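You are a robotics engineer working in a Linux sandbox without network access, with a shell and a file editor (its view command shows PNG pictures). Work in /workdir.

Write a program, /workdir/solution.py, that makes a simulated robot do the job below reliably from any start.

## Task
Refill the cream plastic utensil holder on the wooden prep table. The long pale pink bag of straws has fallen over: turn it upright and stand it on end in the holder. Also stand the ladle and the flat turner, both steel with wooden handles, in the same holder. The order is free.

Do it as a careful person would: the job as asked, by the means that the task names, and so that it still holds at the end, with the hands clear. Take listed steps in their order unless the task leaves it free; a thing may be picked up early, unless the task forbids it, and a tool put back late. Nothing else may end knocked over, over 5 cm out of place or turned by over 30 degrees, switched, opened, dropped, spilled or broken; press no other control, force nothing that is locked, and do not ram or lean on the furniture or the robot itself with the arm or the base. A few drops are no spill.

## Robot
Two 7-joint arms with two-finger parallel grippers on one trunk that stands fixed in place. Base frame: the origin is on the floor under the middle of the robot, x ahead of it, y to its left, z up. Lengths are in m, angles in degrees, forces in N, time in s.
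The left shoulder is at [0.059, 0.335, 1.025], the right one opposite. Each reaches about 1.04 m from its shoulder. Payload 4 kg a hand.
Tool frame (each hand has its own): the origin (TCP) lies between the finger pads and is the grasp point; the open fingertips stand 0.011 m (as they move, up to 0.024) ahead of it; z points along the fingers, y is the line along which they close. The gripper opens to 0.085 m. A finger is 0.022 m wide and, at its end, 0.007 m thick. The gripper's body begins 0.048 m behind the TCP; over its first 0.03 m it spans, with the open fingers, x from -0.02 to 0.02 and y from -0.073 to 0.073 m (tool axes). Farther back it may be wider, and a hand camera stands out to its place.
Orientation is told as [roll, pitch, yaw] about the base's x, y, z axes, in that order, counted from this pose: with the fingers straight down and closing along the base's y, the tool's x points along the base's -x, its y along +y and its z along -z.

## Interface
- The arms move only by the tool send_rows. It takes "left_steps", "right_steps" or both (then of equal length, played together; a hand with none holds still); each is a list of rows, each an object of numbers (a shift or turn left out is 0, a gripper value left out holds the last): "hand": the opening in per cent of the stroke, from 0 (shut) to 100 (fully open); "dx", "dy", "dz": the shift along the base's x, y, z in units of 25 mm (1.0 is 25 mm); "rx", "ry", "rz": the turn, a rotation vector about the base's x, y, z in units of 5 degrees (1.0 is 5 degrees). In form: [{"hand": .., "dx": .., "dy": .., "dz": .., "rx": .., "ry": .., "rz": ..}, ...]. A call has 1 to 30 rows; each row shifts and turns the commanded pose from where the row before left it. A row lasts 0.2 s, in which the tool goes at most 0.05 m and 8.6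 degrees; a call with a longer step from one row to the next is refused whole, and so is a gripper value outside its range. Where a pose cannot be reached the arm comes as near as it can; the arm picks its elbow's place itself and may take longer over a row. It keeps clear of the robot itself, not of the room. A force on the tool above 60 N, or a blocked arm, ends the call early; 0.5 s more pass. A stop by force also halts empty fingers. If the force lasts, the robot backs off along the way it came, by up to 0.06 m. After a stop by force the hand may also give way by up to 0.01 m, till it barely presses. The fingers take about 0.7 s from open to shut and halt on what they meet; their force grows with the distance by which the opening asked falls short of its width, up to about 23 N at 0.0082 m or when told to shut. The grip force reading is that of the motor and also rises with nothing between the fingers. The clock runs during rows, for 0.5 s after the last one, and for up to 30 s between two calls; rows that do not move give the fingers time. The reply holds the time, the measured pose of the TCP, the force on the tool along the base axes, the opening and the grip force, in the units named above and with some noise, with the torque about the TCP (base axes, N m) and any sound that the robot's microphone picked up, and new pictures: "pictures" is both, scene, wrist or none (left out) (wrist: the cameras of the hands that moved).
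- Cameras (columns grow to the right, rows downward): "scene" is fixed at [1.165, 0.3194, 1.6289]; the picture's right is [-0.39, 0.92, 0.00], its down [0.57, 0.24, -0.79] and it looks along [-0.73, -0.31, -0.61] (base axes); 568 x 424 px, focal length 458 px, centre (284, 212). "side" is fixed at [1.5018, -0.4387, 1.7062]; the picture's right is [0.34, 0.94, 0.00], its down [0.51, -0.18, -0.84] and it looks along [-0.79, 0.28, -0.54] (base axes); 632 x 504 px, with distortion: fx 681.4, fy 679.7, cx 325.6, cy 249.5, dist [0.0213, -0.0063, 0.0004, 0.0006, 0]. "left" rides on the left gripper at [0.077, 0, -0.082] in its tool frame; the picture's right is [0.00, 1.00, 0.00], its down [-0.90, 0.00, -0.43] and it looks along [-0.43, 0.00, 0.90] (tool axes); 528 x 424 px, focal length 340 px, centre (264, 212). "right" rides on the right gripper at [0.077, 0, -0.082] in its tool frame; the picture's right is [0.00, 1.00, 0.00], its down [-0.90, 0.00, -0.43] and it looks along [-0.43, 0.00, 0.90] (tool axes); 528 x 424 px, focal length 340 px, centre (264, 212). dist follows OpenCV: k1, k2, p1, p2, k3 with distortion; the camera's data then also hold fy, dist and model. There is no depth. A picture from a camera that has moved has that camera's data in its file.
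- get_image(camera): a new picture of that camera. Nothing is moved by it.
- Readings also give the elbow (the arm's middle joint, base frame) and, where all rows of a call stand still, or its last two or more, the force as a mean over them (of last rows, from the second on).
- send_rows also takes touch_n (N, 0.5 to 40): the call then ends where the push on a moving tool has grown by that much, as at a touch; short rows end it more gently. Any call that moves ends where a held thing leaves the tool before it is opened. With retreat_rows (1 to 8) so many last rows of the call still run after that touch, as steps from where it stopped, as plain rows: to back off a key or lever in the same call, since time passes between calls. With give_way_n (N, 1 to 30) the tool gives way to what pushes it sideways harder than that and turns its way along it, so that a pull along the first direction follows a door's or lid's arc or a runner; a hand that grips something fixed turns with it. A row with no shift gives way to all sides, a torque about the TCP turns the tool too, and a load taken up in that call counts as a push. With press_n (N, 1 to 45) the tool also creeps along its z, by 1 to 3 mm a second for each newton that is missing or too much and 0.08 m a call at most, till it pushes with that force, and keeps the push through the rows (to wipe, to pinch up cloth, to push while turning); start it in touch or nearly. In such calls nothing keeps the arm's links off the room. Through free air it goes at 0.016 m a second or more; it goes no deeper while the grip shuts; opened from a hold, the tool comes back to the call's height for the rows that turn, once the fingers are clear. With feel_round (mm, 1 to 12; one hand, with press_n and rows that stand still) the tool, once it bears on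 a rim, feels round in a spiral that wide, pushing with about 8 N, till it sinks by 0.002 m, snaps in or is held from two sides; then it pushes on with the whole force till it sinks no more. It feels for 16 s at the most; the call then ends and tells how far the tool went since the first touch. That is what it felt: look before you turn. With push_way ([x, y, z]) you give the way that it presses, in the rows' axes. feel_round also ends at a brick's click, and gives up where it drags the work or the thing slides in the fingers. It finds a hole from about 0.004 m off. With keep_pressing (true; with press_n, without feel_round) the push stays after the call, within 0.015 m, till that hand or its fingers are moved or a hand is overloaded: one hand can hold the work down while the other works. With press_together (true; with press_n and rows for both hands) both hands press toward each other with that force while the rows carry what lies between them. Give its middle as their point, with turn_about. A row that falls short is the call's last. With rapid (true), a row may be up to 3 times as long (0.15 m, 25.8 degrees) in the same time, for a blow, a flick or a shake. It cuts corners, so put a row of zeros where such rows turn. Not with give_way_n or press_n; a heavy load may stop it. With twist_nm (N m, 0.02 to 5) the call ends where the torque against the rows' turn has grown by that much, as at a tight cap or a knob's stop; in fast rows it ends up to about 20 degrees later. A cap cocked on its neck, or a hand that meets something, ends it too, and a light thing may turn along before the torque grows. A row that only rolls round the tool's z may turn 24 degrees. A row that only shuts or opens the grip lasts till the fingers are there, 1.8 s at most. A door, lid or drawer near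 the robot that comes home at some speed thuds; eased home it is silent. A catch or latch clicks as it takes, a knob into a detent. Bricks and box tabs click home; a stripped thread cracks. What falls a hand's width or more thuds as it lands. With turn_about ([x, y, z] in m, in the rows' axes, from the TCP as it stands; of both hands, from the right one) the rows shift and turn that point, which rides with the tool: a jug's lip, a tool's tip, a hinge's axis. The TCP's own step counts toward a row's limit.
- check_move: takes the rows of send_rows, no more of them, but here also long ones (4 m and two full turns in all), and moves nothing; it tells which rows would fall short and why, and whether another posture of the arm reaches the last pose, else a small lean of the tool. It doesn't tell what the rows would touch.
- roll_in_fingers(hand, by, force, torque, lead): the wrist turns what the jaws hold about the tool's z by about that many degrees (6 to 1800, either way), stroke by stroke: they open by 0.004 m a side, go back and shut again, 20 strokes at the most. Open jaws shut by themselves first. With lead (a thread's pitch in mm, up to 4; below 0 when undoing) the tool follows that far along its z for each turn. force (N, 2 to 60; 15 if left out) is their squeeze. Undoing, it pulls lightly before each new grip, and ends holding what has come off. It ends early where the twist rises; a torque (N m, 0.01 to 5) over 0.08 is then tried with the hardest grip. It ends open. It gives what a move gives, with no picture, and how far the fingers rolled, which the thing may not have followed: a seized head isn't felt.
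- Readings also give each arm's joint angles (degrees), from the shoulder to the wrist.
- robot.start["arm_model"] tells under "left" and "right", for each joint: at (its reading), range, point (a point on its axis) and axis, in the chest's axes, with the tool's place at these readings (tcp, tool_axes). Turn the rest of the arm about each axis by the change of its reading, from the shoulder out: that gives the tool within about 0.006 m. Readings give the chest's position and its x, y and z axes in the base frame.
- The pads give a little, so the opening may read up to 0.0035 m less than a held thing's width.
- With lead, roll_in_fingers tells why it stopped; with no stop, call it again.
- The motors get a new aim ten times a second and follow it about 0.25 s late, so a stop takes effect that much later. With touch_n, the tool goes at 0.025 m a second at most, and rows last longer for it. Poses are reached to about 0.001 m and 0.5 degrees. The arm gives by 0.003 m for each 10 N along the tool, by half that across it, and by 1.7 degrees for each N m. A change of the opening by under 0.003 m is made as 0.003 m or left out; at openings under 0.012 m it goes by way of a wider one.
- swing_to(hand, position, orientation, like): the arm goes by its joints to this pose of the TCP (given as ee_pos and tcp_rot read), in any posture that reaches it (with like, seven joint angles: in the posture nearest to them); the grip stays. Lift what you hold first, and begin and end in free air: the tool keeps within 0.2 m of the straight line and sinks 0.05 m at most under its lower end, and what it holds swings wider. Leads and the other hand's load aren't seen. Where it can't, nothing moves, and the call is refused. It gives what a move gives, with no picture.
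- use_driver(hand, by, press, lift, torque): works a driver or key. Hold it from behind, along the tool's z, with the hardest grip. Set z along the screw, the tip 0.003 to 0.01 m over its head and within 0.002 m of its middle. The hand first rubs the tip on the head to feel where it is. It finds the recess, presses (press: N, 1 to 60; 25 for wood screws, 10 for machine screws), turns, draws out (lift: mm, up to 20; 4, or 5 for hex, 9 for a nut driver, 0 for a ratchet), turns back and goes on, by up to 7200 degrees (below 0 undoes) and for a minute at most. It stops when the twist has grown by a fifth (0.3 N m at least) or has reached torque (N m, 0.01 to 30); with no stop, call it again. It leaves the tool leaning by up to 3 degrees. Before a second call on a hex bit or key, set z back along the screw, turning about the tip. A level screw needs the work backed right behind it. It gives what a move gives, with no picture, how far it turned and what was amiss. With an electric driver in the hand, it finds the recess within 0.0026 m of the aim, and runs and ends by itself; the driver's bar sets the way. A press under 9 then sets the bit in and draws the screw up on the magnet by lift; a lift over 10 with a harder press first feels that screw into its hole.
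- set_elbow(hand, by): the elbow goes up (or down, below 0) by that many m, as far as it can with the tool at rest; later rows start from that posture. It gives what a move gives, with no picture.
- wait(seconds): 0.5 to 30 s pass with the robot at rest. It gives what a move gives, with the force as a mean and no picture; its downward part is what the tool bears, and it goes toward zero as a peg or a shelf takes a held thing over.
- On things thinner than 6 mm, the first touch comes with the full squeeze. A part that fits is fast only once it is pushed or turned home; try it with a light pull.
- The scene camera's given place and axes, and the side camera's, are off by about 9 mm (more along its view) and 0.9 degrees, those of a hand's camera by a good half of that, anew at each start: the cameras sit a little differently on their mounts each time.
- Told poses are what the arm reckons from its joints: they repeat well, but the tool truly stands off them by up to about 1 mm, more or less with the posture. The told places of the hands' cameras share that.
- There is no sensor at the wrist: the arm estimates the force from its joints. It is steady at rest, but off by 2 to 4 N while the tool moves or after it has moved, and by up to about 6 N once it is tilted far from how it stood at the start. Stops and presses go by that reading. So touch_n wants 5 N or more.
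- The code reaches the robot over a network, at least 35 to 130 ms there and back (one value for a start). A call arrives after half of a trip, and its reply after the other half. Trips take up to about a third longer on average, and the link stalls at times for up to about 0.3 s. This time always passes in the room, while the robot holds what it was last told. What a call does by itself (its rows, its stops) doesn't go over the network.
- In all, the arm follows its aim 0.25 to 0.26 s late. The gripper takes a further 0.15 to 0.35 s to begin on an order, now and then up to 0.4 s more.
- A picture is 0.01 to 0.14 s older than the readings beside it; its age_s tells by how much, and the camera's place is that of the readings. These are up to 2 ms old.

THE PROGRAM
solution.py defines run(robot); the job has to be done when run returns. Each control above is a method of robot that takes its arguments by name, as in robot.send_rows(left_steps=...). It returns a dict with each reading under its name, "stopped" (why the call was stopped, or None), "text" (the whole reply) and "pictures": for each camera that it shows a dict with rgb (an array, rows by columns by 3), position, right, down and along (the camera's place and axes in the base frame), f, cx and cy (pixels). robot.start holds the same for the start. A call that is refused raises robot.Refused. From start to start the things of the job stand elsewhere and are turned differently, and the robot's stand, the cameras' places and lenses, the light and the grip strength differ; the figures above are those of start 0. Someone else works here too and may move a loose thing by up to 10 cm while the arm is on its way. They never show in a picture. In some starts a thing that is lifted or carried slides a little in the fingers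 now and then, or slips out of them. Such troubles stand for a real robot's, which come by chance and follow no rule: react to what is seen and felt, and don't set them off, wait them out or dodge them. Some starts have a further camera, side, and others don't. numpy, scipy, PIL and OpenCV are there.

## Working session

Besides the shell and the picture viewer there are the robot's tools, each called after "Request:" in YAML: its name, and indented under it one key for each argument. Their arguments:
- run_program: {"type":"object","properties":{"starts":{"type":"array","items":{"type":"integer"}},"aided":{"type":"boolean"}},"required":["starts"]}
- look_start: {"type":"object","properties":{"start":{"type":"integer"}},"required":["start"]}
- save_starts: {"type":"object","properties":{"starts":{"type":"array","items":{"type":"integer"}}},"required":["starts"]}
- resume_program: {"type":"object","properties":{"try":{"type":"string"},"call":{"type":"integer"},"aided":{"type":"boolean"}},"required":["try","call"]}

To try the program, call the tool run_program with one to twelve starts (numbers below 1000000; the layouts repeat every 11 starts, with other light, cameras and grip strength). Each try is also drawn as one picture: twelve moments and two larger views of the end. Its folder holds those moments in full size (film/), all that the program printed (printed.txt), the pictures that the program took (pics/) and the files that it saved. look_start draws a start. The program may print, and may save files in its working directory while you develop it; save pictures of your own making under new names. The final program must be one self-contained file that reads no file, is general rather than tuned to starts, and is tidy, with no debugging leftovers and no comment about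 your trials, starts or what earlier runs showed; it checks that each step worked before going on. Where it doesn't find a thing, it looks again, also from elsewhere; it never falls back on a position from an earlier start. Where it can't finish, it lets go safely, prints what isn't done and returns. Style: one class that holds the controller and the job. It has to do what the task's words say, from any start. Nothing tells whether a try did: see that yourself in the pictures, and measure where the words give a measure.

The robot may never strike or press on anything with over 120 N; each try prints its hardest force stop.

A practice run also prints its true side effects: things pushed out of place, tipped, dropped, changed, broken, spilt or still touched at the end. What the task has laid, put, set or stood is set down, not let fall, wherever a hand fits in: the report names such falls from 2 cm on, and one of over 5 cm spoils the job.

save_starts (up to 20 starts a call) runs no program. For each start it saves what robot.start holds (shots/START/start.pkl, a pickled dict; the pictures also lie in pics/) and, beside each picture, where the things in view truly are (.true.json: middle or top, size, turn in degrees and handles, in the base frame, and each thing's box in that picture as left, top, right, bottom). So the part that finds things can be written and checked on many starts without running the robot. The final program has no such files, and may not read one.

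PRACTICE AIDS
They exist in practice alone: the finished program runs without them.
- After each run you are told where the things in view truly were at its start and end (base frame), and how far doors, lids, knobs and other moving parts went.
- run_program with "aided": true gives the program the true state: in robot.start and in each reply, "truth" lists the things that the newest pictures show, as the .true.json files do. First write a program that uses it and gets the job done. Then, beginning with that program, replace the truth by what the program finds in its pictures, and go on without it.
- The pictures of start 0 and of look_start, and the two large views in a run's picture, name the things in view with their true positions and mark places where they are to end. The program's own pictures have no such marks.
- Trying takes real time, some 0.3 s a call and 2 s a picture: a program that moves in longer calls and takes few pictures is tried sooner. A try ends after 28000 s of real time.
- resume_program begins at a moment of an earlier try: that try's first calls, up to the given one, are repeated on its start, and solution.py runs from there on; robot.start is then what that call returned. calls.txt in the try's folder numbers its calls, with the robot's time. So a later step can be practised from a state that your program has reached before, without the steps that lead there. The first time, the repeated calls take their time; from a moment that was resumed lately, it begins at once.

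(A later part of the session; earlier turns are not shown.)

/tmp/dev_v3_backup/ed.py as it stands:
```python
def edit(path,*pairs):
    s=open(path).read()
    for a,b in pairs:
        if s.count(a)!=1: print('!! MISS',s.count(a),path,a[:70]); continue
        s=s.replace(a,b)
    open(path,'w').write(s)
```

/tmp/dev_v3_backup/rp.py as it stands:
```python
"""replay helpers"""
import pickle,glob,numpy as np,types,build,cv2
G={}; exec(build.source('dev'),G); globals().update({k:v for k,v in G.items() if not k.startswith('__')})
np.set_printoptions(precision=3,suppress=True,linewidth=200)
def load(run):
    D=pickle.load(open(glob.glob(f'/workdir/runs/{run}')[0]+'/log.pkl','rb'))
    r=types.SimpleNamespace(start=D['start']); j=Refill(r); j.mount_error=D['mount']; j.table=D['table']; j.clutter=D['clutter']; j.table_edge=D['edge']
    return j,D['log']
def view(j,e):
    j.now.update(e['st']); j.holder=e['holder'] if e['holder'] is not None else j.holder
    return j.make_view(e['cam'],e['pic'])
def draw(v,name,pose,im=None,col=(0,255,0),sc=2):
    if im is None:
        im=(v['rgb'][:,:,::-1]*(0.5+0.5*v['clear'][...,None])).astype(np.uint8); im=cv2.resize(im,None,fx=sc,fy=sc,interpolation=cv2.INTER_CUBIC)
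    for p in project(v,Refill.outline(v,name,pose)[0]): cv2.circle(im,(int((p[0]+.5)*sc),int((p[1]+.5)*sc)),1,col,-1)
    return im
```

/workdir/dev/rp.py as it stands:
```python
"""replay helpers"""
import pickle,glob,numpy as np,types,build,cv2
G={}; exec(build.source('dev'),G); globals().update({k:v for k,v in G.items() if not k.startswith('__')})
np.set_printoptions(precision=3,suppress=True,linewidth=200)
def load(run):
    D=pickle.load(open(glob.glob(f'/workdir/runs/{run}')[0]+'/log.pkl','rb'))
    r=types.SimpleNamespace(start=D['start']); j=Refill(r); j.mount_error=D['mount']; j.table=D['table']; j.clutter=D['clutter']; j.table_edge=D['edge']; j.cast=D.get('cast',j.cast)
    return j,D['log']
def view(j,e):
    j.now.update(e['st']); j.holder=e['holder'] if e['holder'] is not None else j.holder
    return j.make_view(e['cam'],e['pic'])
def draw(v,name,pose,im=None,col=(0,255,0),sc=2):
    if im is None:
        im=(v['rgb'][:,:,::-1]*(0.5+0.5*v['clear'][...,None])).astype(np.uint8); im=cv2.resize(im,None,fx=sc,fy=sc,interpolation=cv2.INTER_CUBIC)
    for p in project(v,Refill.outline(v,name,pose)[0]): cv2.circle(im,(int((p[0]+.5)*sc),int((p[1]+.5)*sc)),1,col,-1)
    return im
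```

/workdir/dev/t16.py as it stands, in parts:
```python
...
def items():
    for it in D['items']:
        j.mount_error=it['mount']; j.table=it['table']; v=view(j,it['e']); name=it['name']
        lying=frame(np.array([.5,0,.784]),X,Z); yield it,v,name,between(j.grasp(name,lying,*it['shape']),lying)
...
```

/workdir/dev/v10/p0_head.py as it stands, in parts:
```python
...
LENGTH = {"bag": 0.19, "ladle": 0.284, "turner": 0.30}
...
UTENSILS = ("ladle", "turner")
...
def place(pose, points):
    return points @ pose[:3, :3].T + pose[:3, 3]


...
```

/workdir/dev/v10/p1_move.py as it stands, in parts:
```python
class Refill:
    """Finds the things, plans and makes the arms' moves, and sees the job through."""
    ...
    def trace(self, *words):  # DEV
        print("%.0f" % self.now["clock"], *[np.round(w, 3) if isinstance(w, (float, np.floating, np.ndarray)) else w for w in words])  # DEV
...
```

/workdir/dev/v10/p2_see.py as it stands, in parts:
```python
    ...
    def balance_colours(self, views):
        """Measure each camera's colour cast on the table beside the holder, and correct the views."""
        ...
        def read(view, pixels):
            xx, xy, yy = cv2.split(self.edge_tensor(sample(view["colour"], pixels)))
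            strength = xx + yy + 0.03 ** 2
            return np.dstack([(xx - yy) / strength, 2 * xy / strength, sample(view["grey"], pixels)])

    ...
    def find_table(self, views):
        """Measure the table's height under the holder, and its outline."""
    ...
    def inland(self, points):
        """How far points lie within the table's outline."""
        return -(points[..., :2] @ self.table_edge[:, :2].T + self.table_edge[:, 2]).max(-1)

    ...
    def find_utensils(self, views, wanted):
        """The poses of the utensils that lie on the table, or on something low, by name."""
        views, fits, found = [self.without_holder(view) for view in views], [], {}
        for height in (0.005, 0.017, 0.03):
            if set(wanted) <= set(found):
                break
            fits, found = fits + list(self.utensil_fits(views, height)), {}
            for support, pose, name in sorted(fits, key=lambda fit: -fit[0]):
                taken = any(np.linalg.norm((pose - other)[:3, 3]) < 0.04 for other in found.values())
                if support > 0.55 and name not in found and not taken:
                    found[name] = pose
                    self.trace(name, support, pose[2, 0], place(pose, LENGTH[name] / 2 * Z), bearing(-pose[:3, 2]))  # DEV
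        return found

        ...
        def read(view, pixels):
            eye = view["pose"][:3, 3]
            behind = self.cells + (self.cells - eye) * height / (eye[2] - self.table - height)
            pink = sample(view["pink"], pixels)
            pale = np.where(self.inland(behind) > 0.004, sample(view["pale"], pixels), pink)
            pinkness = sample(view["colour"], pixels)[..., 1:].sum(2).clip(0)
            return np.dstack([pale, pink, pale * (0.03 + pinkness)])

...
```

View /workdir/dev/m.png

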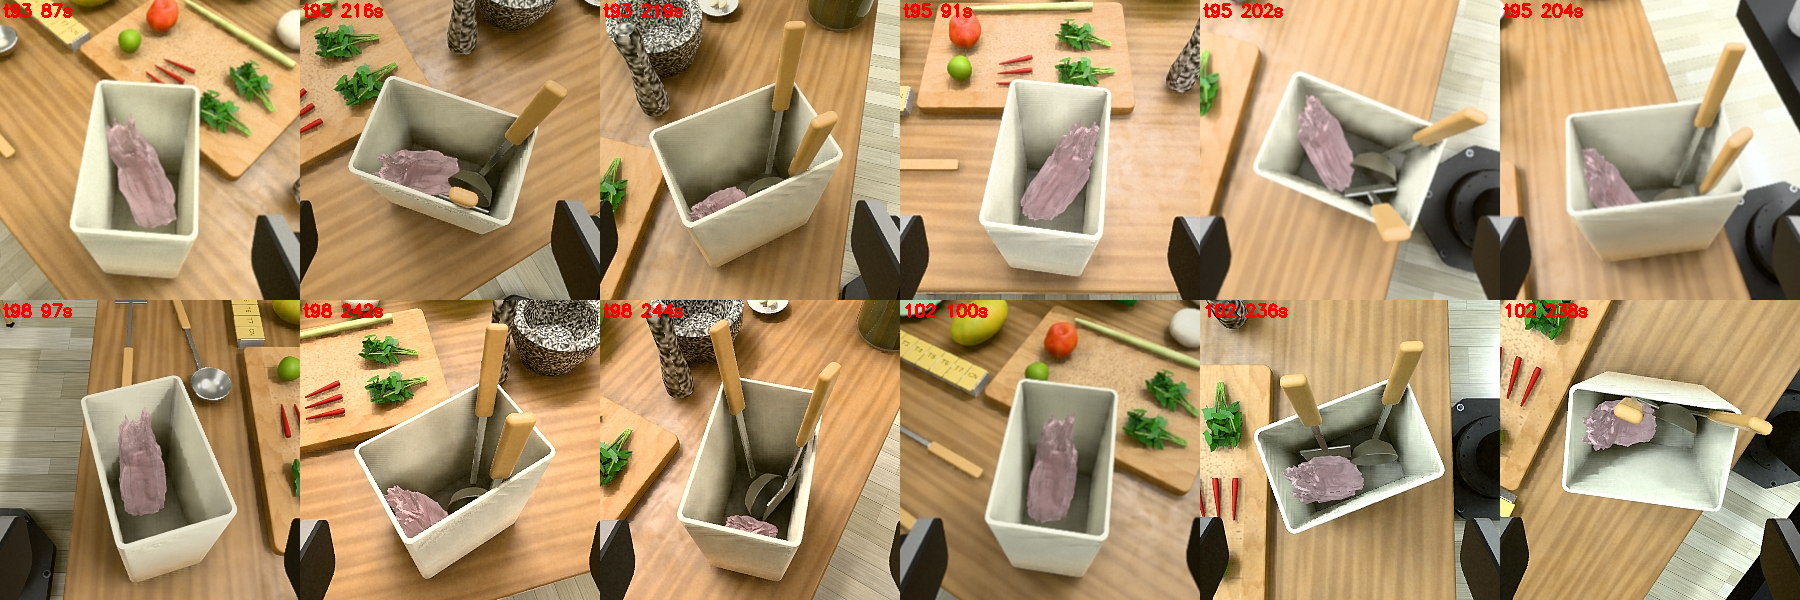

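```bash
cd /workdir/dev; cat > t41.py <<'E'
import glob,re,numpy as np
Zs={44:.855,47:.857,68:.865,69:.856,70:.87,71:.868,73:.859,74:.871,75:.866,76:.864,77:.867,78:.865,58:.868,90:.868,88:.867,91:.867,92:.869,93:.858,94:.867,95:.856,96:.867,97:.866,98:.868,99:.867,100:.866,101:.865,102:.863}
rows=[]
for d in sorted(glob.glob('/workdir/runs/03[789]_*')+glob.glob('/workdir/runs/04[12]_*')):
    s=int(d.split('start')[-1]); T=open(d+'/trace.txt').read().splitlines()
    for l in T:
        m=re.match(r'\d+ (ladle|turner) ([\d.]+) (\S+) \[(.*)\]',l)
        if m and float(m[2])<0.75: print('weak fit',s,l[:80])
    h=[i for i,l in enumerate(T) if 'hang spare' in l]
    if not h or s not in Zs: continue
    i=h[-1]; w=T[i].split(); last=[l for l in T[:i] if ' hang [' in l][-1]
    st=[l for l in T[i:] if ' straws ' in l][0]
    felt=[l for l in T[i:i+14] if 'felt' in l]
    rows.append((Zs[s],s,s%11,'spare',w[3],'tilt',w[5][:4],'depth',w[7],'short',w[9],re.sub(r'\s+',' ',last.split('hang')[1].split('swing')[0]),'n',sum('stopped' in l for l in T[i:i+12]),re.sub(r'\s+',' ',st.split('straws')[1]).split(']')[0]))
for r in sorted(rows): print(*r)
E
python3 t41.py | cut -c1-170
```

```text
weak fit 91 238 ladle 0.569 1.0 [ 0.58  -0.747  0.784] -2.65
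0.855 44 0 spare 0.001 tilt 20.0 depth 0.013 short 0  [ -30. 16. -123.] tips [ 56. -11.]  n 0  4812 [-0.004 -0.044 0.03 
0.856 69 3 spare 0.009 tilt 16.9 depth 0.014 short 0  [ -24. 7. -123.] tips [47. -6.]  n 0  5327 [-0.012 -0.044 0.03 
0.856 95 7 spare 0.012 tilt 12.0 depth 0.014 short 0.001  [ -21. 5. -123.] tips [45. -3.]  n 0  3817 [-0.068 -0.04 0.03 
0.857 47 3 spare -0.001 tilt 24.0 depth 0.01 short 0  [ -26. 2. -124.] tips [50. 3.]  n 0  4950 [-0.012 -0.044 0.03 
0.858 93 5 spare -0.019 tilt 41.0 depth -0.006 short 0  [ -52. -5. -120.] tips [57. -0.]  n 0  6069 [-0.016 -0.04 0.03 
0.859 73 7 spare 0.014 tilt 12.0 depth 0.014 short 0.003  [ -18. 5. -124.] tips [43. -4.]  n 0  5729 [-0.068 -0.036 0.03 
0.863 102 3 spare 0.004 tilt 26.3 depth 0.008 short 0  [ -29. 11. -122.] tips [52. -9.]  n 0  5530 [-0.012 -0.02 0.03 
0.864 76 10 spare 0.023 tilt 12.0 depth 0.014 short 0.011  [ -11. 1. -125.] tips [34. -1.]  n 0  4509 [-0. -0.04 0.03
0.865 68 2 spare -0.008 tilt 41.0 depth -0.006 short 0  [ -40. -4. -122.] tips [58. -1.]  n 0  5288 [-0.008 -0.036 0.03 
0.865 78 1 spare -0.003 tilt 40.2 depth -0.005 short 0  [ -35. -1. -124.] tips [58. 0.]  n 0  4559 [-0.008 -0.044 0.03 
0.865 101 2 spare -0.019 tilt 41.0 depth -0.006 short 0  [ -49. -14. -121.] tips [58. 10.]  n 0  4902 [-0.004 -0.036 0.03 
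0.866 75 9 spare -0.001 tilt 37.9 depth -0.003 short 0  [ -34. -3. -123.] tips [57. 0.]  n 0  4538 [-0.068 -0.036 0.03 
0.866 97 9 spare -0.005 tilt 41.0 depth -0.006 short 0  [ -38. 5. -124.] tips [57. 0.]  n 0  5235 [-0.068 -0.044 0.03 
0.866 100 1 spare -0.001 tilt 37.4 depth -0.002 short 0  [ -33. 5. -125.] tips [58. 0.]  n 0  5418 [-0.012 -0.024 0.03 
0.867 77 0 spare 0.02 tilt 12.0 depth 0.014 short 0.009  [ -7. -1. -125.] tips [43. 2.]  n 0  3636 [ 0.016 -0.036 0.03 
0.867 88 0 spare 0.012 tilt 12.0 depth 0.014 short 0.0  [ -18. 1. -126.] tips [48. -3.]  n 0  4175 [ 0.004 -0.032 0.03 
0.867 91 3 spare 0.007 tilt 21.2 depth 0.012 short 0.0  [ -25. -3. -125.] tips [51. 2.]  n 0  5370 [-0.008 -0.028 0.03 
0.867 94 6 spare 0.008 tilt 19.4 depth 0.013 short 0  [ -26. -2. -125.] tips [47. 3.]  n 0  4150 [ 0.008 -0.04 0.03 
0.867 96 8 spare 0.009 tilt 16.8 depth 0.014 short 0  [ -18. 4. -124.] tips [44. -5.]  n 0  3741 [-0.068 -0.04 0.03 
0.867 99 0 spare 0.001 tilt 33.4 depth 0.001 short 0  [ -31. 1. -125.] tips [58. 0.]  n 0  4148 [ 0.004 -0.024 0.03 
0.868 58 3 spare -0.003 tilt 41.0 depth -0.006 short 0  [ -34. 4. -125.] tips [57. 0.]  n 0  4644 [-0.004 -0.024 0.03 
0.868 71 5 spare -0.008 tilt 41.0 depth -0.006 short 0  [ -39. 17. -122.] tips [ 57. -11.]  n 0  4949 [-0.008 -0.02 0.03 
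0.868 90 2 spare -0.007 tilt 41.0 depth -0.006 short 0  [ -39. -4. -119.] tips [57. 0.]  n 0  4314 [-0.004 -0.04 0.03 
0.868 98 10 spare -0.01 tilt 41.0 depth -0.006 short 0  [ -43. -7. -124.] tips [58. 6.]  n 0  4807 [-0. -0.032 0.03 
0.869 92 4 spare 0.001 tilt 32.7 depth 0.002 short 0  [ -37. 0. -120.] tips [52. -4.]  n 0  3941 [-0.068 -0.036 0.03 
0.87 70 4 spare -0.007 tilt 41.0 depth -0.006 short 0  [ -33. 9. -122.] tips [57. -7.]  n 0  3369 [-0.068 -0.044 0.03 
0.871 74 8 spare 0.001 tilt 32.5 depth 0.002 short 0  [ -30. 5. -121.] tips [57. -6.]  n 0  2743 [-0.068 -0.008 0.03 
```

```bash
cd /workdir/dev; cat > t42.py <<'E'
import pickle,numpy as np,collections
from rp import *
D=pickle.load(open('/tmp/colour.pkl','rb')); R=collections.defaultdict(list)
for d in D:
    j=Refill(types.SimpleNamespace(start=d['start'])); j.mount_error=d['mount']; j.table=d['table']; j.table_edge=d['edge']; j.holder=d['H']; j.trace=lambda *a:None
    V=[view(j,e) for e in d['tour']]; j.holder=d['H']; j.balance_colours(V); j.find_table(V)
    y=np.arange(-.8,.8,.005); ok=y[j.inland(np.c_[0*y+.55,y])>0]; R[d['s']%11].append((ok.min(),ok.max()))
for k in sorted(R): a=np.array(R[k]); print(k,a[:,0].min().round(2),a[:,0].max().round(2),a[:,1].min().round(2),a[:,1].max().round(2))
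E
python3 t42.py
```

```text
0 -0.74 -0.7 0.74 0.75
1 -0.74 -0.7 0.74 0.75
2 -0.75 -0.74 0.75 0.75
3 -0.74 -0.74 0.74 0.75
4 -0.8 -0.79 0.69 0.7
5 -0.73 -0.69 0.74 0.75
6 -0.74 -0.64 0.75 0.75
7 -0.76 -0.68 0.7 0.7
8 -0.74 -0.69 0.74 0.75
9 -0.74 -0.64 0.74 0.75
10 -0.74 -0.7 0.74 0.75
```

```bash
cd /workdir/dev; cat > e.py <<'E'
from ed import edit
edit('p2_see.py',
('''                if support > 0.55 and name not in found and not taken:
''','''                on_table = self.inland(place(pose, LENGTH[name] / 2 * Z)) > 0.01
                if support > 0.55 and on_table and name not in found and not taken:
'''))
E
python3 e.py; cat > t43.py <<'E'
from rp import *
for run,t0,t1 in (('042_start91',215,240),('042_start91',0,30),('042_start93',0,30),('042_start92',0,30)):
    j,L=load(run); E=[e for e in L if e['by']=='tour' or e['by']=='<listcomp>']; E=[e for e in E if t0<=e['st']['clock']<=t1]
    H=[e['holder'] for e in L if e['holder'] is not None][0]
    V=[view(j,e) for e in E]; j.holder=H; j.trace=lambda *a:None
    f=j.find_utensils(V,set(UTENSILS)); print(run,len(V),{k:place(p,LENGTH[k]/2*Z) for k,p in f.items()})
E
python3 t43.py; mkdir -p v11; cp p0_head.py p1_move.py p2_see.py p3_plan.py p4_job.py v11/; python3 build.py final; grep -c "DEV\|self.trace" ../solution.py; awk 'length>104' ../solution.py | wc -l; grep -n "^class \|^def run\|open(\|import " ../solution.py; grep -n "#" ../solution.py | cut -c1-130
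```

```text
042_start91 10 {'turner': array([0.4  , 0.288, 0.784]), 'ladle': array([ 0.573, -0.729,  0.796])}
042_start91 10 {'ladle': array([0.509, 0.343, 0.784]), 'turner': array([0.406, 0.384, 0.784])}
042_start93 10 {'turner': array([0.471, 0.341, 0.783]), 'ladle': array([0.589, 0.502, 0.783])}
042_start92 10 {'turner': array([0.421, 0.11 , 0.783]), 'ladle': array([0.541, 0.215, 0.783])}
0
0
7:import itertools
9:import cv2
10:import numpy as np
11:from scipy import ndimage, optimize, spatial
12:from scipy.spatial.transform import Rotation, Slerp
278:class Refill:
1580:def run(robot):
26:# The table's wood in a camera without a colour cast, as the logarithms of red and blue over green.
62:# Each thing as a list of convex parts. A utensil's parts are its handle, shaft and head.
252:# Midway between those corners of the open fingers that the hand's camera sees nearest together.
254:# The way from the middle of the ladle's bowl, on whose rim it rolls, to its centre of mass.
257:# How far the fingers open to take a thing, how they close on it, and how high the hand goes.
264:# Pinched by its top, the soft bag hangs like this in the tool frame once the hand is tilted.
266:# The hand's least, usual and greatest tilt with the bag. It lets go at the least.
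268:# How far past the holder's middle the bag's foot is to stand, and swings with each degree of tilt.
272:# The left hand's tour over the table as (position, yaw, pitch); the right hand mirrors it.
303:    # ---------------------------------------------------------------- moving
418:    # ---------------------------------------------------------------- the arms' reach
562:    # ---------------------------------------------------------------- pictures
860:    # ---------------------------------------------------------------- finding things
1085:    # ---------------------------------------------------------------- planning
1276:    # ---------------------------------------------------------------- taking stock
1353:    # ---------------------------------------------------------------- the job
```

```bash
cd /workdir/dev; cat > e.py <<'E'
from ed import edit
edit('p2_see.py',
('''                on_table = self.inland(place(pose, LENGTH[name] / 2 * Z)) > 0.01
                if support > 0.55 and on_table and name not in found and not taken:
''','''                near_edge = self.inland(place(pose, LENGTH[name] / 2 * Z)) < 0.045
                if support > (0.7 if near_edge else 0.55) and name not in found and not taken:
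'''),
('''        """The poses of the utensils that lie on the table, or on something low, by name."""
''','''        """The poses of the utensils that lie on the table, or on something low, by name.

        The table's edge looks somewhat like a handle, so a fit near it has to be a better one.
        """
'''))
E
python3 e.py; python3 t43.py; cp p0_head.py p1_move.py p2_see.py p3_plan.py p4_job.py v11/; python3 build.py final; grep -c "DEV\|self.trace" ../solution.py; python3 -c "import ast;ast.parse(open('../solution.py').read())"; md5sum ../solution.py
```

```text
042_start91 10 {'turner': array([0.4  , 0.288, 0.784])}
042_start91 10 {'ladle': array([0.509, 0.343, 0.784]), 'turner': array([0.406, 0.384, 0.784])}
042_start93 10 {'turner': array([0.471, 0.341, 0.783]), 'ladle': array([0.589, 0.502, 0.783])}
042_start92 10 {'turner': array([0.421, 0.11 , 0.783]), 'ladle': array([0.541, 0.215, 0.783])}
0
800c7f20be3e197b2e9c741f103da13f  ../solution.py
```

Request:
run_program:
  starts: [103,104,105,106,107,108,109,110,111,112,113,114]

```text
start 103: the program ran to its end; ended at 278 s after 209 calls; force stops 0; side effects: none; picture: runs/043_start103/film.png
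truly, at the start (base frame, m): ladle middle [0.54, 0.215, 0.793], turned 93.0 degrees; turner middle [0.42, 0.111, 0.784], turned 92.0 degrees; straw bag middle [0.476, -0.36, 0.795], turned 169.0 degrees; utensil holder middle [0.516, -0.178, 0.885], turned -34.0 degrees
truly, at the end (base frame, m): ladle middle [0.461, -0.169, 0.922], turned 4.0 degrees; utensil box top [0.516, -0.178, 0.784], turned -34.0 degrees; turner middle [0.499, -0.128, 0.933], turned -94.0 degrees; straw bag middle [0.553, -0.192, 0.859]; sour plum jar middle [0.43, -0.53, 0.88], turned 90.0 degrees; utensil holder middle [0.516, -0.178, 0.885], turned -34.0 degrees; morning pill box wednesday lid middle [0.641, 0.38, 0.804], turned to -0.0 degrees (shut 0.0, open 110.0); morning pill box tuesday lid middle [0.641, 0.41, 0.804], turned to -0.0 degrees (shut 0.0, open 110.0); morning pill box thursday lid middle [0.641, 0.35, 0.804], turned to -0.0 degrees (shut 0.0, open 110.0); morning pill box monday lid middle [0.641, 0.44, 0.804], turned to -0.0 degrees (shut 0.0, open 110.0); morning pill box friday lid middle [0.641, 0.32, 0.804], turned to -0.0 degrees (shut 0.0, open 110.0); morning pill box saturday lid middle [0.641, 0.29, 0.804], turned to -0.0 degrees (shut 0.0, open 110.0); morning pill box sunday lid middle [0.641, 0.26, 0.804], turned to -0.0 degrees (shut 0.0, open 110.0); morning pill box middle [0.645, 0.35, 0.791], turned -90.0 degrees; stone pestle middle [0.69, -0.215, 0.865], turned 90.0 degrees; garlic clove middle [0.651, -0.47, 0.795], turned 90.0 degrees
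truly, parts that move: morning pill box wednesday lid turns from 0 (shut) to 110 (open) degrees: -0 at the start, -0 to -0 on the way, -0 at the end; morning pill box tuesday lid turns from 0 (shut) to 110 (open) degrees: -0 at the start, -0 to -0 on the way, -0 at the end; morning pill box thursday lid turns from 0 (shut) to 110 (open) degrees: -0 at the start, -0 to -0 on the way, -0 at the end; morning pill box monday lid turns from 0 (shut) to 110 (open) degrees: -0 at the start, -0 to -0 on the way, -0 at the end; morning pill box friday lid turns from 0 (shut) to 110 (open) degrees: -0 at the start, -0 to -0 on the way, -0 at the end; morning pill box saturday lid turns from 0 (shut) to 110 (open) degrees: -0 at the start, -0 to -0 on the way, -0 at the end; morning pill box sunday lid turns from 0 (shut) to 110 (open) degrees: -0 at the start, -0 to -0 on the way, -0 at the end; dial turns from 0 (shut) to 355 (open) degrees: 0 at the start, 0 to 0 on the way, 0 at the end
All three stand in the holder.

start 104: the program ran to its end; ended at 231 s after 185 calls; force stops 0; side effects: none; picture: runs/043_start104/film.png
truly, at the start (base frame, m): ladle middle [0.588, 0.501, 0.793], turned -91.0 degrees; turner middle [0.47, 0.34, 0.784], turned 90.0 degrees; straw bag middle [0.526, -0.31, 0.795], turned 169.0 degrees; utensil holder middle [0.545, -0.025, 0.885], turned -139.0 degrees
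truly, at the end (base frame, m): ladle middle [0.529, -0.069, 0.924], turned 85.0 degrees; turner middle [0.489, -0.029, 0.934], turned -20.0 degrees; straw bag middle [0.579, 0.003, 0.869]; sour plum jar middle [0.48, -0.48, 0.88], turned 90.0 degrees; morning pill box friday lid middle [0.691, 0.37, 0.804], turned to -0.0 degrees (shut 0.0, open 110.0); morning pill box thursday lid middle [0.691, 0.4, 0.804], turned to -0.0 degrees (shut 0.0, open 110.0); morning pill box saturday lid middle [0.691, 0.34, 0.804], turned to -0.0 degrees (shut 0.0, open 110.0)
truly, parts that move: morning pill box friday lid turns from 0 (shut) to 110 (open) degrees: -0 at the start, -0 to -0 on the way, -0 at the end; morning pill box thursday lid turns from 0 (shut) to 110 (open) degrees: -0 at the start, -0 to -0 on the way, -0 at the end; morning pill box saturday lid turns from 0 (shut) to 110 (open) degrees: -0 at the start, -0 to -0 on the way, -0 at the end; morning pill box wednesday lid turns from 0 (shut) to 110 (open) degrees: -0 at the start, -0 to -0 on the way, -0 at the end; morning pill box sunday lid turns from 0 (shut) to 110 (open) degrees: -0 at the start, -0 to -0 on the way, -0 at the end; morning pill box tuesday lid turns from 0 (shut) to 110 (open) degrees: -0 at the start, -0 to -0 on the way, -0 at the end; morning pill box monday lid turns from 0 (shut) to 110 (open) degrees: -0 at the start, -0 to -0 on the way, -0 at the end; meat mincer crank turns from 0 (shut) to 360 (open) degrees: 0 at the start, 0 to 0 on the way, 0 at the end
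All three stand in the holder.

start 105: the program ran to its end; ended at 271 s after 235 calls; force stops 0; side effects: none; picture: runs/043_start105/film.png
truly, at the start (base frame, m): ladle middle [0.63, 0.342, 0.793], turned 90.0 degrees; turner middle [0.495, 0.38, 0.784], turned -93.0 degrees; straw bag middle [0.576, -0.31, 0.795], turned 169.0 degrees; utensil holder middle [0.531, 0.051, 0.885], turned -67.0 degrees
truly, at the end (base frame, m): ladle middle [0.573, 0.017, 0.922], turned 151.0 degrees; utensil box top [0.532, 0.052, 0.784], turned -67.0 degrees; turner middle [0.514, 0.006, 0.933], turned 23.0 degrees; straw bag middle [0.507, 0.084, 0.864]; sour plum jar middle [0.53, -0.48, 0.88], turned 90.0 degrees
truly, parts that move: morning pill box sunday lid turns from 0 (shut) to 110 (open) degrees: -0 at the start, -0 to -0 on the way, -0 at the end; morning pill box saturday lid turns from 0 (shut) to 110 (open) degrees: -0 at the start, -0 to -0 on the way, -0 at the end; morning pill box friday lid turns from 0 (shut) to 110 (open) degrees: -0 at the start, -0 to -0 on the way, -0 at the end; morning pill box thursday lid turns from 0 (shut) to 110 (open) degrees: -0 at the start, -0 to -0 on the way, -0 at the end; morning pill box wednesday lid turns from 0 (shut) to 110 (open) degrees: -0 at the start, -0 to -0 on the way, -0 at the end; morning pill box tuesday lid turns from 0 (shut) to 110 (open) degrees: -0 at the start, -0 to -0 on the way, -0 at the end; morning pill box monday lid turns from 0 (shut) to 110 (open) degrees: -0 at the start, -0 to -0 on the way, -0 at the end
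Trouble: the turner is no longer where it was
All three stand in the holder.

start 106: the program ran to its end; ended at 346 s after 286 calls; force stops 0; side effects: none; picture: runs/043_start106/film.png
truly, at the start (base frame, m): ladle middle [0.58, 0.292, 0.793], turned 90.0 degrees; turner middle [0.476, 0.368, 0.784], turned 89.0 degrees; straw bag middle [0.526, -0.36, 0.795], turned 169.0 degrees; utensil holder middle [0.499, 0.007, 0.885], turned -7.0 degrees
truly, at the end (base frame, m): ladle middle [0.452, -0.009, 0.923], turned 44.0 degrees; turner middle [0.466, 0.045, 0.933], turned -82.0 degrees; straw bag middle [0.54, -0.002, 0.869]; sour plum jar middle [0.48, -0.53, 0.88], turned 90.0 degrees; morning pill box wednesday lid middle [0.691, 0.38, 0.804], turned to -0.0 degrees (shut 0.0, open 110.0); morning pill box thursday lid middle [0.691, 0.35, 0.804], turned to -0.0 degrees (shut 0.0, open 110.0); morning pill box tuesday lid middle [0.691, 0.41, 0.804], turned to -0.0 degrees (shut 0.0, open 110.0)
truly, parts that move: morning pill box wednesday lid turns from 0 (shut) to 110 (open) degrees: -0 at the start, -0 to -0 on the way, -0 at the end; morning pill box thursday lid turns from 0 (shut) to 110 (open) degrees: -0 at the start, -0 to -0 on the way, -0 at the end; morning pill box tuesday lid turns from 0 (shut) to 110 (open) degrees: -0 at the start, -0 to -0 on the way, -0 at the end; morning pill box sunday lid turns from 0 (shut) to 110 (open) degrees: -0 at the start, -0 to -0 on the way, -0 at the end; morning pill box saturday lid turns from 0 (shut) to 110 (open) degrees: -0 at the start, -0 to -0 on the way, -0 at the end; morning pill box friday lid turns from 0 (shut) to 110 (open) degrees: -0 at the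 start, -0 to -0 on the way, -0 at the end; morning pill box monday lid turns from 0 (shut) to 110 (open) degrees: -0 at the start, -0 to -0 on the way, -0 at the end
Trouble: stopped in row 6 (right hand): the held thing left the tool; the commanded pose is now the measured one
Trouble: stopped in row 7 (left hand): the held thing left the tool; the commanded pose is now the measured one
All three stand in the holder.

start 107: the program ran to its end; ended at 300 s after 239 calls; force stops 0; side effects: none; picture: runs/043_start107/film.png
truly, at the start (base frame, m): ladle middle [0.576, 0.329, 0.793], turned 99.0 degrees; turner middle [0.47, 0.34, 0.784], turned 90.0 degrees; straw bag middle [0.526, -0.31, 0.795], turned 169.0 degrees; utensil holder middle [0.506, -0.041, 0.885], turned -43.0 degrees
truly, at the end (base frame, m): ladle middle [0.459, -0.028, 0.923], turned 9.0 degrees; turner middle [0.505, 0.008, 0.933], turned -132.0 degrees; straw bag middle [0.538, -0.068, 0.867]; sour plum jar middle [0.48, -0.48, 0.88], turned 90.0 degrees; morning pill box friday lid middle [0.691, 0.37, 0.804], turned to -0.0 degrees (shut 0.0, open 110.0); morning pill box thursday lid middle [0.691, 0.4, 0.804], turned to -0.0 degrees (shut 0.0, open 110.0); morning pill box saturday lid middle [0.691, 0.34, 0.804], turned to -0.0 degrees (shut 0.0, open 110.0)
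truly, parts that move: morning pill box friday lid turns from 0 (shut) to 110 (open) degrees: -0 at the start, -0 to -0 on the way, -0 at the end; morning pill box thursday lid turns from 0 (shut) to 110 (open) degrees: -0 at the start, -0 to -0 on the way, -0 at the end; morning pill box saturday lid turns from 0 (shut) to 110 (open) degrees: -0 at the start, -0 to -0 on the way, -0 at the end; morning pill box sunday lid turns from 0 (shut) to 110 (open) degrees: -0 at the start, -0 to -0 on the way, -0 at the end; morning pill box wednesday lid turns from 0 (shut) to 110 (open) degrees: -0 at the start, -0 to -0 on the way, -0 at the end; morning pill box tuesday lid turns from 0 (shut) to 110 (open) degrees: -0 at the start, -0 to -0 on the way, -0 at the end
Trouble: the turner is no longer where it was
All three stand in the holder.

start 108: the program ran to its end; ended at 388 s after 315 calls; force stops 0; side effects: none; picture: runs/043_start108/film.png
truly, at the start (base frame, m): ladle middle [0.63, 0.342, 0.793], turned 90.0 degrees; turner middle [0.488, 0.294, 0.784], turned -85.0 degrees; straw bag middle [0.576, -0.31, 0.795], turned 169.0 degrees; utensil holder middle [0.573, -0.03, 0.885], turned -13.0 degrees
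truly, at the end (base frame, m): ladle middle [0.517, -0.043, 0.922], turned 20.0 degrees; turner middle [0.54, 0.01, 0.933], turned -74.0 degrees; straw bag middle [0.614, -0.034, 0.869]; sour plum jar middle [0.53, -0.48, 0.88], turned 90.0 degrees
truly, parts that move: morning pill box sunday lid turns from 0 (shut) to 110 (open) degrees: -0 at the start, -0 to -0 on the way, -0 at the end; morning pill box saturday lid turns from 0 (shut) to 110 (open) degrees: -0 at the start, -0 to -0 on the way, -0 at the end; morning pill box friday lid turns from 0 (shut) to 110 (open) degrees: -0 at the start, -0 to -0 on the way, -0 at the end; morning pill box thursday lid turns from 0 (shut) to 110 (open) degrees: -0 at the start, -0 to -0 on the way, -0 at the end; morning pill box wednesday lid turns from 0 (shut) to 110 (open) degrees: -0 at the start, -0 to -0 on the way, -0 at the end; morning pill box tuesday lid turns from 0 (shut) to 110 (open) degrees: -0 at the start, -0 to -0 on the way, -0 at the end; dial turns from 0 (shut) to 355 (open) degrees: 0 at the start, 0 to 0 on the way, 0 at the end; morning pill box monday lid turns from 0 (shut) to 110 (open) degrees: -0 at the start, -0 to -0 on the way, -0 at the end
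Trouble: stopped in row 8 (right hand): the held thing left the tool; the commanded pose is now the measured one
Trouble: the turner is no longer where it was
All three stand in the holder.

start 109: the program ran to its end; ended at 261 s after 220 calls; force stops 0; side effects: none; picture: runs/043_start109/film.png
truly, at the start (base frame, m): ladle middle [0.638, 0.298, 0.793], turned -78.0 degrees; turner middle [0.52, 0.34, 0.784], turned 90.0 degrees; straw bag middle [0.576, -0.31, 0.795], turned 169.0 degrees; utensil holder middle [0.564, -0.031, 0.885], turned 107.0 degrees
truly, at the end (base frame, m): ladle middle [0.602, -0.071, 0.921], turned 144.0 degrees; turner middle [0.54, -0.063, 0.933], turned 34.0 degrees; straw bag middle [0.546, 0.005, 0.865]; sour plum jar middle [0.53, -0.48, 0.88], turned 90.0 degrees
truly, parts that move: morning pill box sunday lid turns from 0 (shut) to 110 (open) degrees: -0 at the start, -0 to -0 on the way, -0 at the end; morning pill box saturday lid turns from 0 (shut) to 110 (open) degrees: -0 at the start, -0 to -0 on the way, -0 at the end; morning pill box friday lid turns from 0 (shut) to 110 (open) degrees: -0 at the start, -0 to -0 on the way, -0 at the end; morning pill box thursday lid turns from 0 (shut) to 110 (open) degrees: -0 at the start, -0 to -0 on the way, -0 at the end; morning pill box wednesday lid turns from 0 (shut) to 110 (open) degrees: -0 at the start, -0 to -0 on the way, -0 at the end; morning pill box tuesday lid turns from 0 (shut) to 110 (open) degrees: -0 at the start, -0 to -0 on the way, -0 at the end; morning pill box monday lid turns from 0 (shut) to 110 (open) degrees: -0 at the start, -0 to -0 on the way, -0 at the end
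All three stand in the holder.

start 110: the program ran to its end; ended at 276 s after 222 calls; force stops 0; side effects: none; picture: runs/043_start110/film.png
truly, at the start (base frame, m): ladle middle [0.58, 0.342, 0.793], turned 90.0 degrees; turner middle [0.47, 0.34, 0.784], turned 90.0 degrees; straw bag middle [0.526, -0.31, 0.795], turned 169.0 degrees; utensil holder middle [0.471, 0.02, 0.885], turned 82.0 degrees
truly, at the end (base frame, m): ladle middle [0.487, -0.032, 0.922], turned 118.0 degrees; turner middle [0.433, -0.016, 0.933], turned 22.0 degrees; straw bag middle [0.471, 0.061, 0.865]; sour plum jar middle [0.48, -0.48, 0.88], turned 90.0 degrees; morning pill box friday lid middle [0.691, 0.37, 0.804], turned to -0.0 degrees (shut 0.0, open 110.0); morning pill box thursday lid middle [0.691, 0.4, 0.804], turned to -0.0 degrees (shut 0.0, open 110.0); morning pill box saturday lid middle [0.691, 0.34, 0.804], turned to -0.0 degrees (shut 0.0, open 110.0); morning pill box wednesday lid middle [0.691, 0.43, 0.804], turned to -0.0 degrees (shut 0.0, open 110.0)
truly, parts that move: morning pill box friday lid turns from 0 (shut) to 110 (open) degrees: -0 at the start, -0 to -0 on the way, -0 at the end; morning pill box thursday lid turns from 0 (shut) to 110 (open) degrees: -0 at the start, -0 to -0 on the way, -0 at the end; morning pill box saturday lid turns from 0 (shut) to 110 (open) degrees: -0 at the start, -0 to -0 on the way, -0 at the end; morning pill box wednesday lid turns from 0 (shut) to 110 (open) degrees: -0 at the start, -0 to -0 on the way, -0 at the end; morning pill box sunday lid turns from 0 (shut) to 110 (open) degrees: -0 at the start, -0 to -0 on the way, -0 at the end; morning pill box tuesday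 lid turns from 0 (shut) to 110 (open) degrees: -0 at the start, -0 to -0 on the way, -0 at the end; morning pill box monday lid turns from 0 (shut) to 110 (open) degrees: -0 at the start, -0 to -0 on the way, -0 at the end
All three stand in the holder.

start 111: the program ran to its end; ended at 297 s after 223 calls; force stops 0; side effects: none; picture: runs/043_start111/film.png
truly, at the start (base frame, m): ladle middle [0.622, 0.357, 0.793], turned 87.0 degrees; turner middle [0.52, 0.34, 0.784], turned 90.0 degrees; straw bag middle [0.576, -0.31, 0.795], turned 169.0 degrees; utensil holder middle [0.496, 0.081, 0.885], turned 95.0 degrees
truly, at the end (base frame, m): ladle middle [0.523, 0.036, 0.921], turned 131.0 degrees; utensil box top [0.496, 0.081, 0.784], turned 95.0 degrees; turner middle [0.459, 0.037, 0.94], turned 74.0 degrees; straw bag middle [0.504, 0.13, 0.852]; sour plum jar middle [0.53, -0.48, 0.88], turned 90.0 degrees; utensil holder middle [0.496, 0.081, 0.885], turned 95.0 degrees
truly, parts that move: morning pill box sunday lid turns from 0 (shut) to 110 (open) degrees: -0 at the start, -0 to -0 on the way, -0 at the end; morning pill box saturday lid turns from 0 (shut) to 110 (open) degrees: -0 at the start, -0 to -0 on the way, -0 at the end; morning pill box friday lid turns from 0 (shut) to 110 (open) degrees: -0 at the start, -0 to -0 on the way, -0 at the end; morning pill box thursday lid turns from 0 (shut) to 110 (open) degrees: -0 at the start, -0 to -0 on the way, -0 at the end; morning pill box wednesday lid turns from 0 (shut) to 110 (open) degrees: -0 at the start, -0 to -0 on the way, -0 at the end; morning pill box tuesday lid turns from 0 (shut) to 110 (open) degrees: -0 at the start, -0 to -0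 on the way, -0 at the end; morning pill box monday lid turns from 0 (shut) to 110 (open) degrees: -0 at the start, -0 to -0 on the way, -0 at the end
All three stand in the holder.

start 112: the program ran to its end; ended at 289 s after 245 calls; force stops 0; side effects: none; picture: runs/043_start112/film.png
truly, at the start (base frame, m): ladle middle [0.58, 0.342, 0.793], turned 90.0 degrees; turner middle [0.478, 0.271, 0.784], turned -93.0 degrees; straw bag middle [0.528, -0.314, 0.795], turned 179.0 degrees; utensil holder middle [0.611, -0.175, 0.885], turned 90.0 degrees
truly, at the end (base frame, m): ladle middle [0.632, -0.222, 0.921], turned 133.0 degrees; turner middle [0.574, -0.209, 0.934], turned 0.0 degrees; straw bag middle [0.612, -0.135, 0.867]; sour plum jar middle [0.48, -0.48, 0.88], turned 90.0 degrees; utensil holder middle [0.611, -0.175, 0.885], turned 90.0 degrees; morning pill box friday lid middle [0.691, 0.37, 0.804], turned to -0.0 degrees (shut 0.0, open 110.0); morning pill box thursday lid middle [0.691, 0.4, 0.804], turned to -0.0 degrees (shut 0.0, open 110.0); morning pill box saturday lid middle [0.691, 0.34, 0.804], turned to -0.0 degrees (shut 0.0, open 110.0); morning pill box wednesday lid middle [0.691, 0.43, 0.804], turned to -0.0 degrees (shut 0.0, open 110.0)
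truly, parts that move: morning pill box friday lid turns from 0 (shut) to 110 (open) degrees: -0 at the start, -0 to -0 on the way, -0 at the end; morning pill box thursday lid turns from 0 (shut) to 110 (open) degrees: -0 at the start, -0 to -0 on the way, -0 at the end; morning pill box saturday lid turns from 0 (shut) to 110 (open) degrees: -0 at the start, -0 to -0 on the way, -0 at the end; morning pill box wednesday lid turns from 0 (shut) to 110 (open) degrees: -0 at the start, -0 to -0 on the way, -0 at the end; morning pill box sunday lid turns from 0 (shut) to 110 (open) degrees: -0 at the start, -0 to -0 on the way, -0 at the end; dial turns from 0 (shut) to 355 (open) degrees: 0 at the start, 0 to 0 on the way, 0 at the end; morning pill box tuesday lid turns from 0 (shut) to 110 (open) degrees: -0 at the start, -0 to -0 on the way, -0 at the end; morning pill box monday lid turns from 0 (shut) to 110 (open) degrees: -0 at the start, -0 to -0 on the way, -0 at the end
All three stand in the holder.

start 113: the program ran to its end; ended at 259 s after 194 calls; force stops 0; side effects: none; picture: runs/043_start113/film.png
truly, at the start (base frame, m): ladle middle [0.509, 0.342, 0.793], turned 89.0 degrees; turner middle [0.407, 0.384, 0.784], turned 86.0 degrees; straw bag middle [0.476, -0.31, 0.795], turned 169.0 degrees; utensil holder middle [0.506, 0.071, 0.885], turned 21.0 degrees
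truly, at the end (base frame, m): ladle middle [0.468, 0.029, 0.922], turned 58.0 degrees; utensil box top [0.506, 0.07, 0.784], turned 21.0 degrees; turner middle [0.461, 0.092, 0.933], turned -69.0 degrees; straw bag middle [0.541, 0.083, 0.869]; sour plum jar middle [0.43, -0.48, 0.88], turned 90.0 degrees; morning pill box friday lid middle [0.641, 0.37, 0.804], turned to -0.0 degrees (shut 0.0, open 110.0); morning pill box thursday lid middle [0.641, 0.4, 0.804], turned to -0.0 degrees (shut 0.0, open 110.0); morning pill box saturday lid middle [0.641, 0.34, 0.804], turned to -0.0 degrees (shut 0.0, open 110.0); morning pill box wednesday lid middle [0.641, 0.43, 0.804], turned to -0.0 degrees (shut 0.0, open 110.0); morning pill box sunday lid middle [0.641, 0.31, 0.804], turned to -0.0 degrees (shut 0.0, open 110.0); morning pill box tuesday lid middle [0.641, 0.46, 0.804], turned to -0.0 degrees (shut 0.0, open 110.0); morning pill box monday lid middle [0.641, 0.49, 0.804], turned to -0.0 degrees (shut 0.0, open 110.0); garlic clove middle [0.651, -0.42, 0.795], turned 90.0 degrees; morning pill box middle [0.645, 0.4, 0.791], turned -90.0 degrees; utensil holder middle [0.506, 0.07, 0.885], turned 21.0 degrees; garlic clove middle [0.669, -0.42, 0.795], turned 90.0 degrees
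truly, parts that move: morning pill box friday lid turns from 0 (shut) to 110 (open) degrees: -0 at the start, -0 to -0 on the way, -0 at the end; morning pill box thursday lid turns from 0 (shut) to 110 (open) degrees: -0 at the start, -0 to -0 on the way, -0 at the end; morning pill box saturday lid turns from 0 (shut) to 110 (open) degrees: -0 at the start, -0 to -0 on the way, -0 at the end; morning pill box wednesday lid turns from 0 (shut) to 110 (open) degrees: -0 at the start, -0 to -0 on the way, -0 at the end; morning pill box sunday lid turns from 0 (shut) to 110 (open) degrees: -0 at the start, -0 to -0 on the way, -0 at the end; morning pill box tuesday lid turns from 0 (shut) to 110 (open) degrees: -0 at the start, -0 to -0 on the way, -0 at the end; morning pill box monday lid turns from 0 (shut) to 110 (open) degrees: -0 at the start, -0 to -0 on the way, -0 at the end
All three stand in the holder.

start 114: the program ran to its end; ended at 371 s after 299 calls; force stops 0; side effects: none; picture: runs/043_start114/film.png
truly, at the start (base frame, m): ladle middle [0.54, 0.215, 0.793], turned 93.0 degrees; turner middle [0.42, 0.111, 0.784], turned 92.0 degrees; straw bag middle [0.476, -0.36, 0.795], turned 169.0 degrees; utensil holder middle [0.516, -0.178, 0.885], turned -34.0 degrees
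truly, at the end (base frame, m): ladle middle [0.467, -0.171, 0.922], turned 16.0 degrees; turner middle [0.502, -0.128, 0.933], turned -109.0 degrees; straw bag middle [0.548, -0.211, 0.864]; sour plum jar middle [0.43, -0.53, 0.88], turned 90.0 degrees; utensil holder middle [0.516, -0.178, 0.885], turned -34.0 degrees; morning pill box wednesday lid middle [0.641, 0.38, 0.804], turned to -0.0 degrees (shut 0.0, open 110.0); morning pill box tuesday lid middle [0.641, 0.41, 0.804], turned to -0.0 degrees (shut 0.0, open 110.0); morning pill box thursday lid middle [0.641, 0.35, 0.804], turned to -0.0 degrees (shut 0.0, open 110.0); morning pill box monday lid middle [0.641, 0.44, 0.804], turned to -0.0 degrees (shut 0.0, open 110.0); morning pill box friday lid middle [0.641, 0.32, 0.804], turned to -0.0 degrees (shut 0.0, open 110.0); morning pill box saturday lid middle [0.641, 0.29, 0.804], turned to -0.0 degrees (shut 0.0, open 110.0); stone pestle middle [0.69, -0.215, 0.865], turned 90.0 degrees; morning pill box sunday lid middle [0.641, 0.26, 0.804], turned to -0.0 degrees (shut 0.0, open 110.0); morning pill box middle [0.645, 0.35, 0.791], turned -90.0 degrees; garlic clove middle [0.651, -0.47, 0.795], turned 90.0 degrees
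truly, parts that move: morning pill box wednesday lid turns from 0 (shut) to 110 (open) degrees: -0 at the start, -0 to -0 on the way, -0 at the end; morning pill box tuesday lid turns from 0 (shut) to 110 (open) degrees: -0 at the start, -0 to -0 on the way, -0 at the end; morning pill box thursday lid turns from 0 (shut) to 110 (open) degrees: -0 at the start, -0 to -0 on the way, -0 at the end; morning pill box monday lid turns from 0 (shut) to 110 (open) degrees: -0 at the start, -0 to -0 on the way, -0 at the end; morning pill box friday lid turns from 0 (shut) to 110 (open) degrees: -0 at the start, -0 to -0 on the way, -0 at the end; morning pill box saturday lid turns from 0 (shut) to 110 (open) degrees: -0 at the start, -0 to -0 on the way, -0 at the end; morning pill box sunday lid turns from 0 (shut) to 110 (open) degrees: -0 at the start, -0 to -0 on the way, -0 at the end
Trouble: stopped in row 5 (left hand): the held thing left the tool; the commanded pose is now the measured one
All three stand in the holder.
```

```bash
cd /workdir; cd dev; cat > t44.py <<'E'
import glob,cv2,json,numpy as np
def last(s,k):
    F=sorted(glob.glob(f'/workdir/runs/043_start{s}/pics/*.png'),key=lambda f:int(f.split('/')[-1].split('_')[0]))
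    F=[f for f in F if 'scene' not in f and 'side' not in f]
    return F[-k:]
ims=[]
for s in range(103,115):
    for f in last(s,3)[:1]+(last(s,3)[1:] if s in(111,103) else []):
        im=cv2.imread(f)[62:362,114:414].copy(); cv2.putText(im,'%d %s'%(s,f.split('/')[-1][:-4]),(3,16),0,0.55,(0,0,255),2); ims.append(im)
cv2.imwrite('m.png',np.vstack([np.hstack(ims[i:i+4]) for i in range(0,16,4)]))
print(last(111,3))
E
python3 t44.py
```

```text
['/workdir/runs/043_start111/pics/242_left.png', '/workdir/runs/043_start111/pics/246_left.png', '/workdir/runs/043_start111/pics/249_left.png']
```

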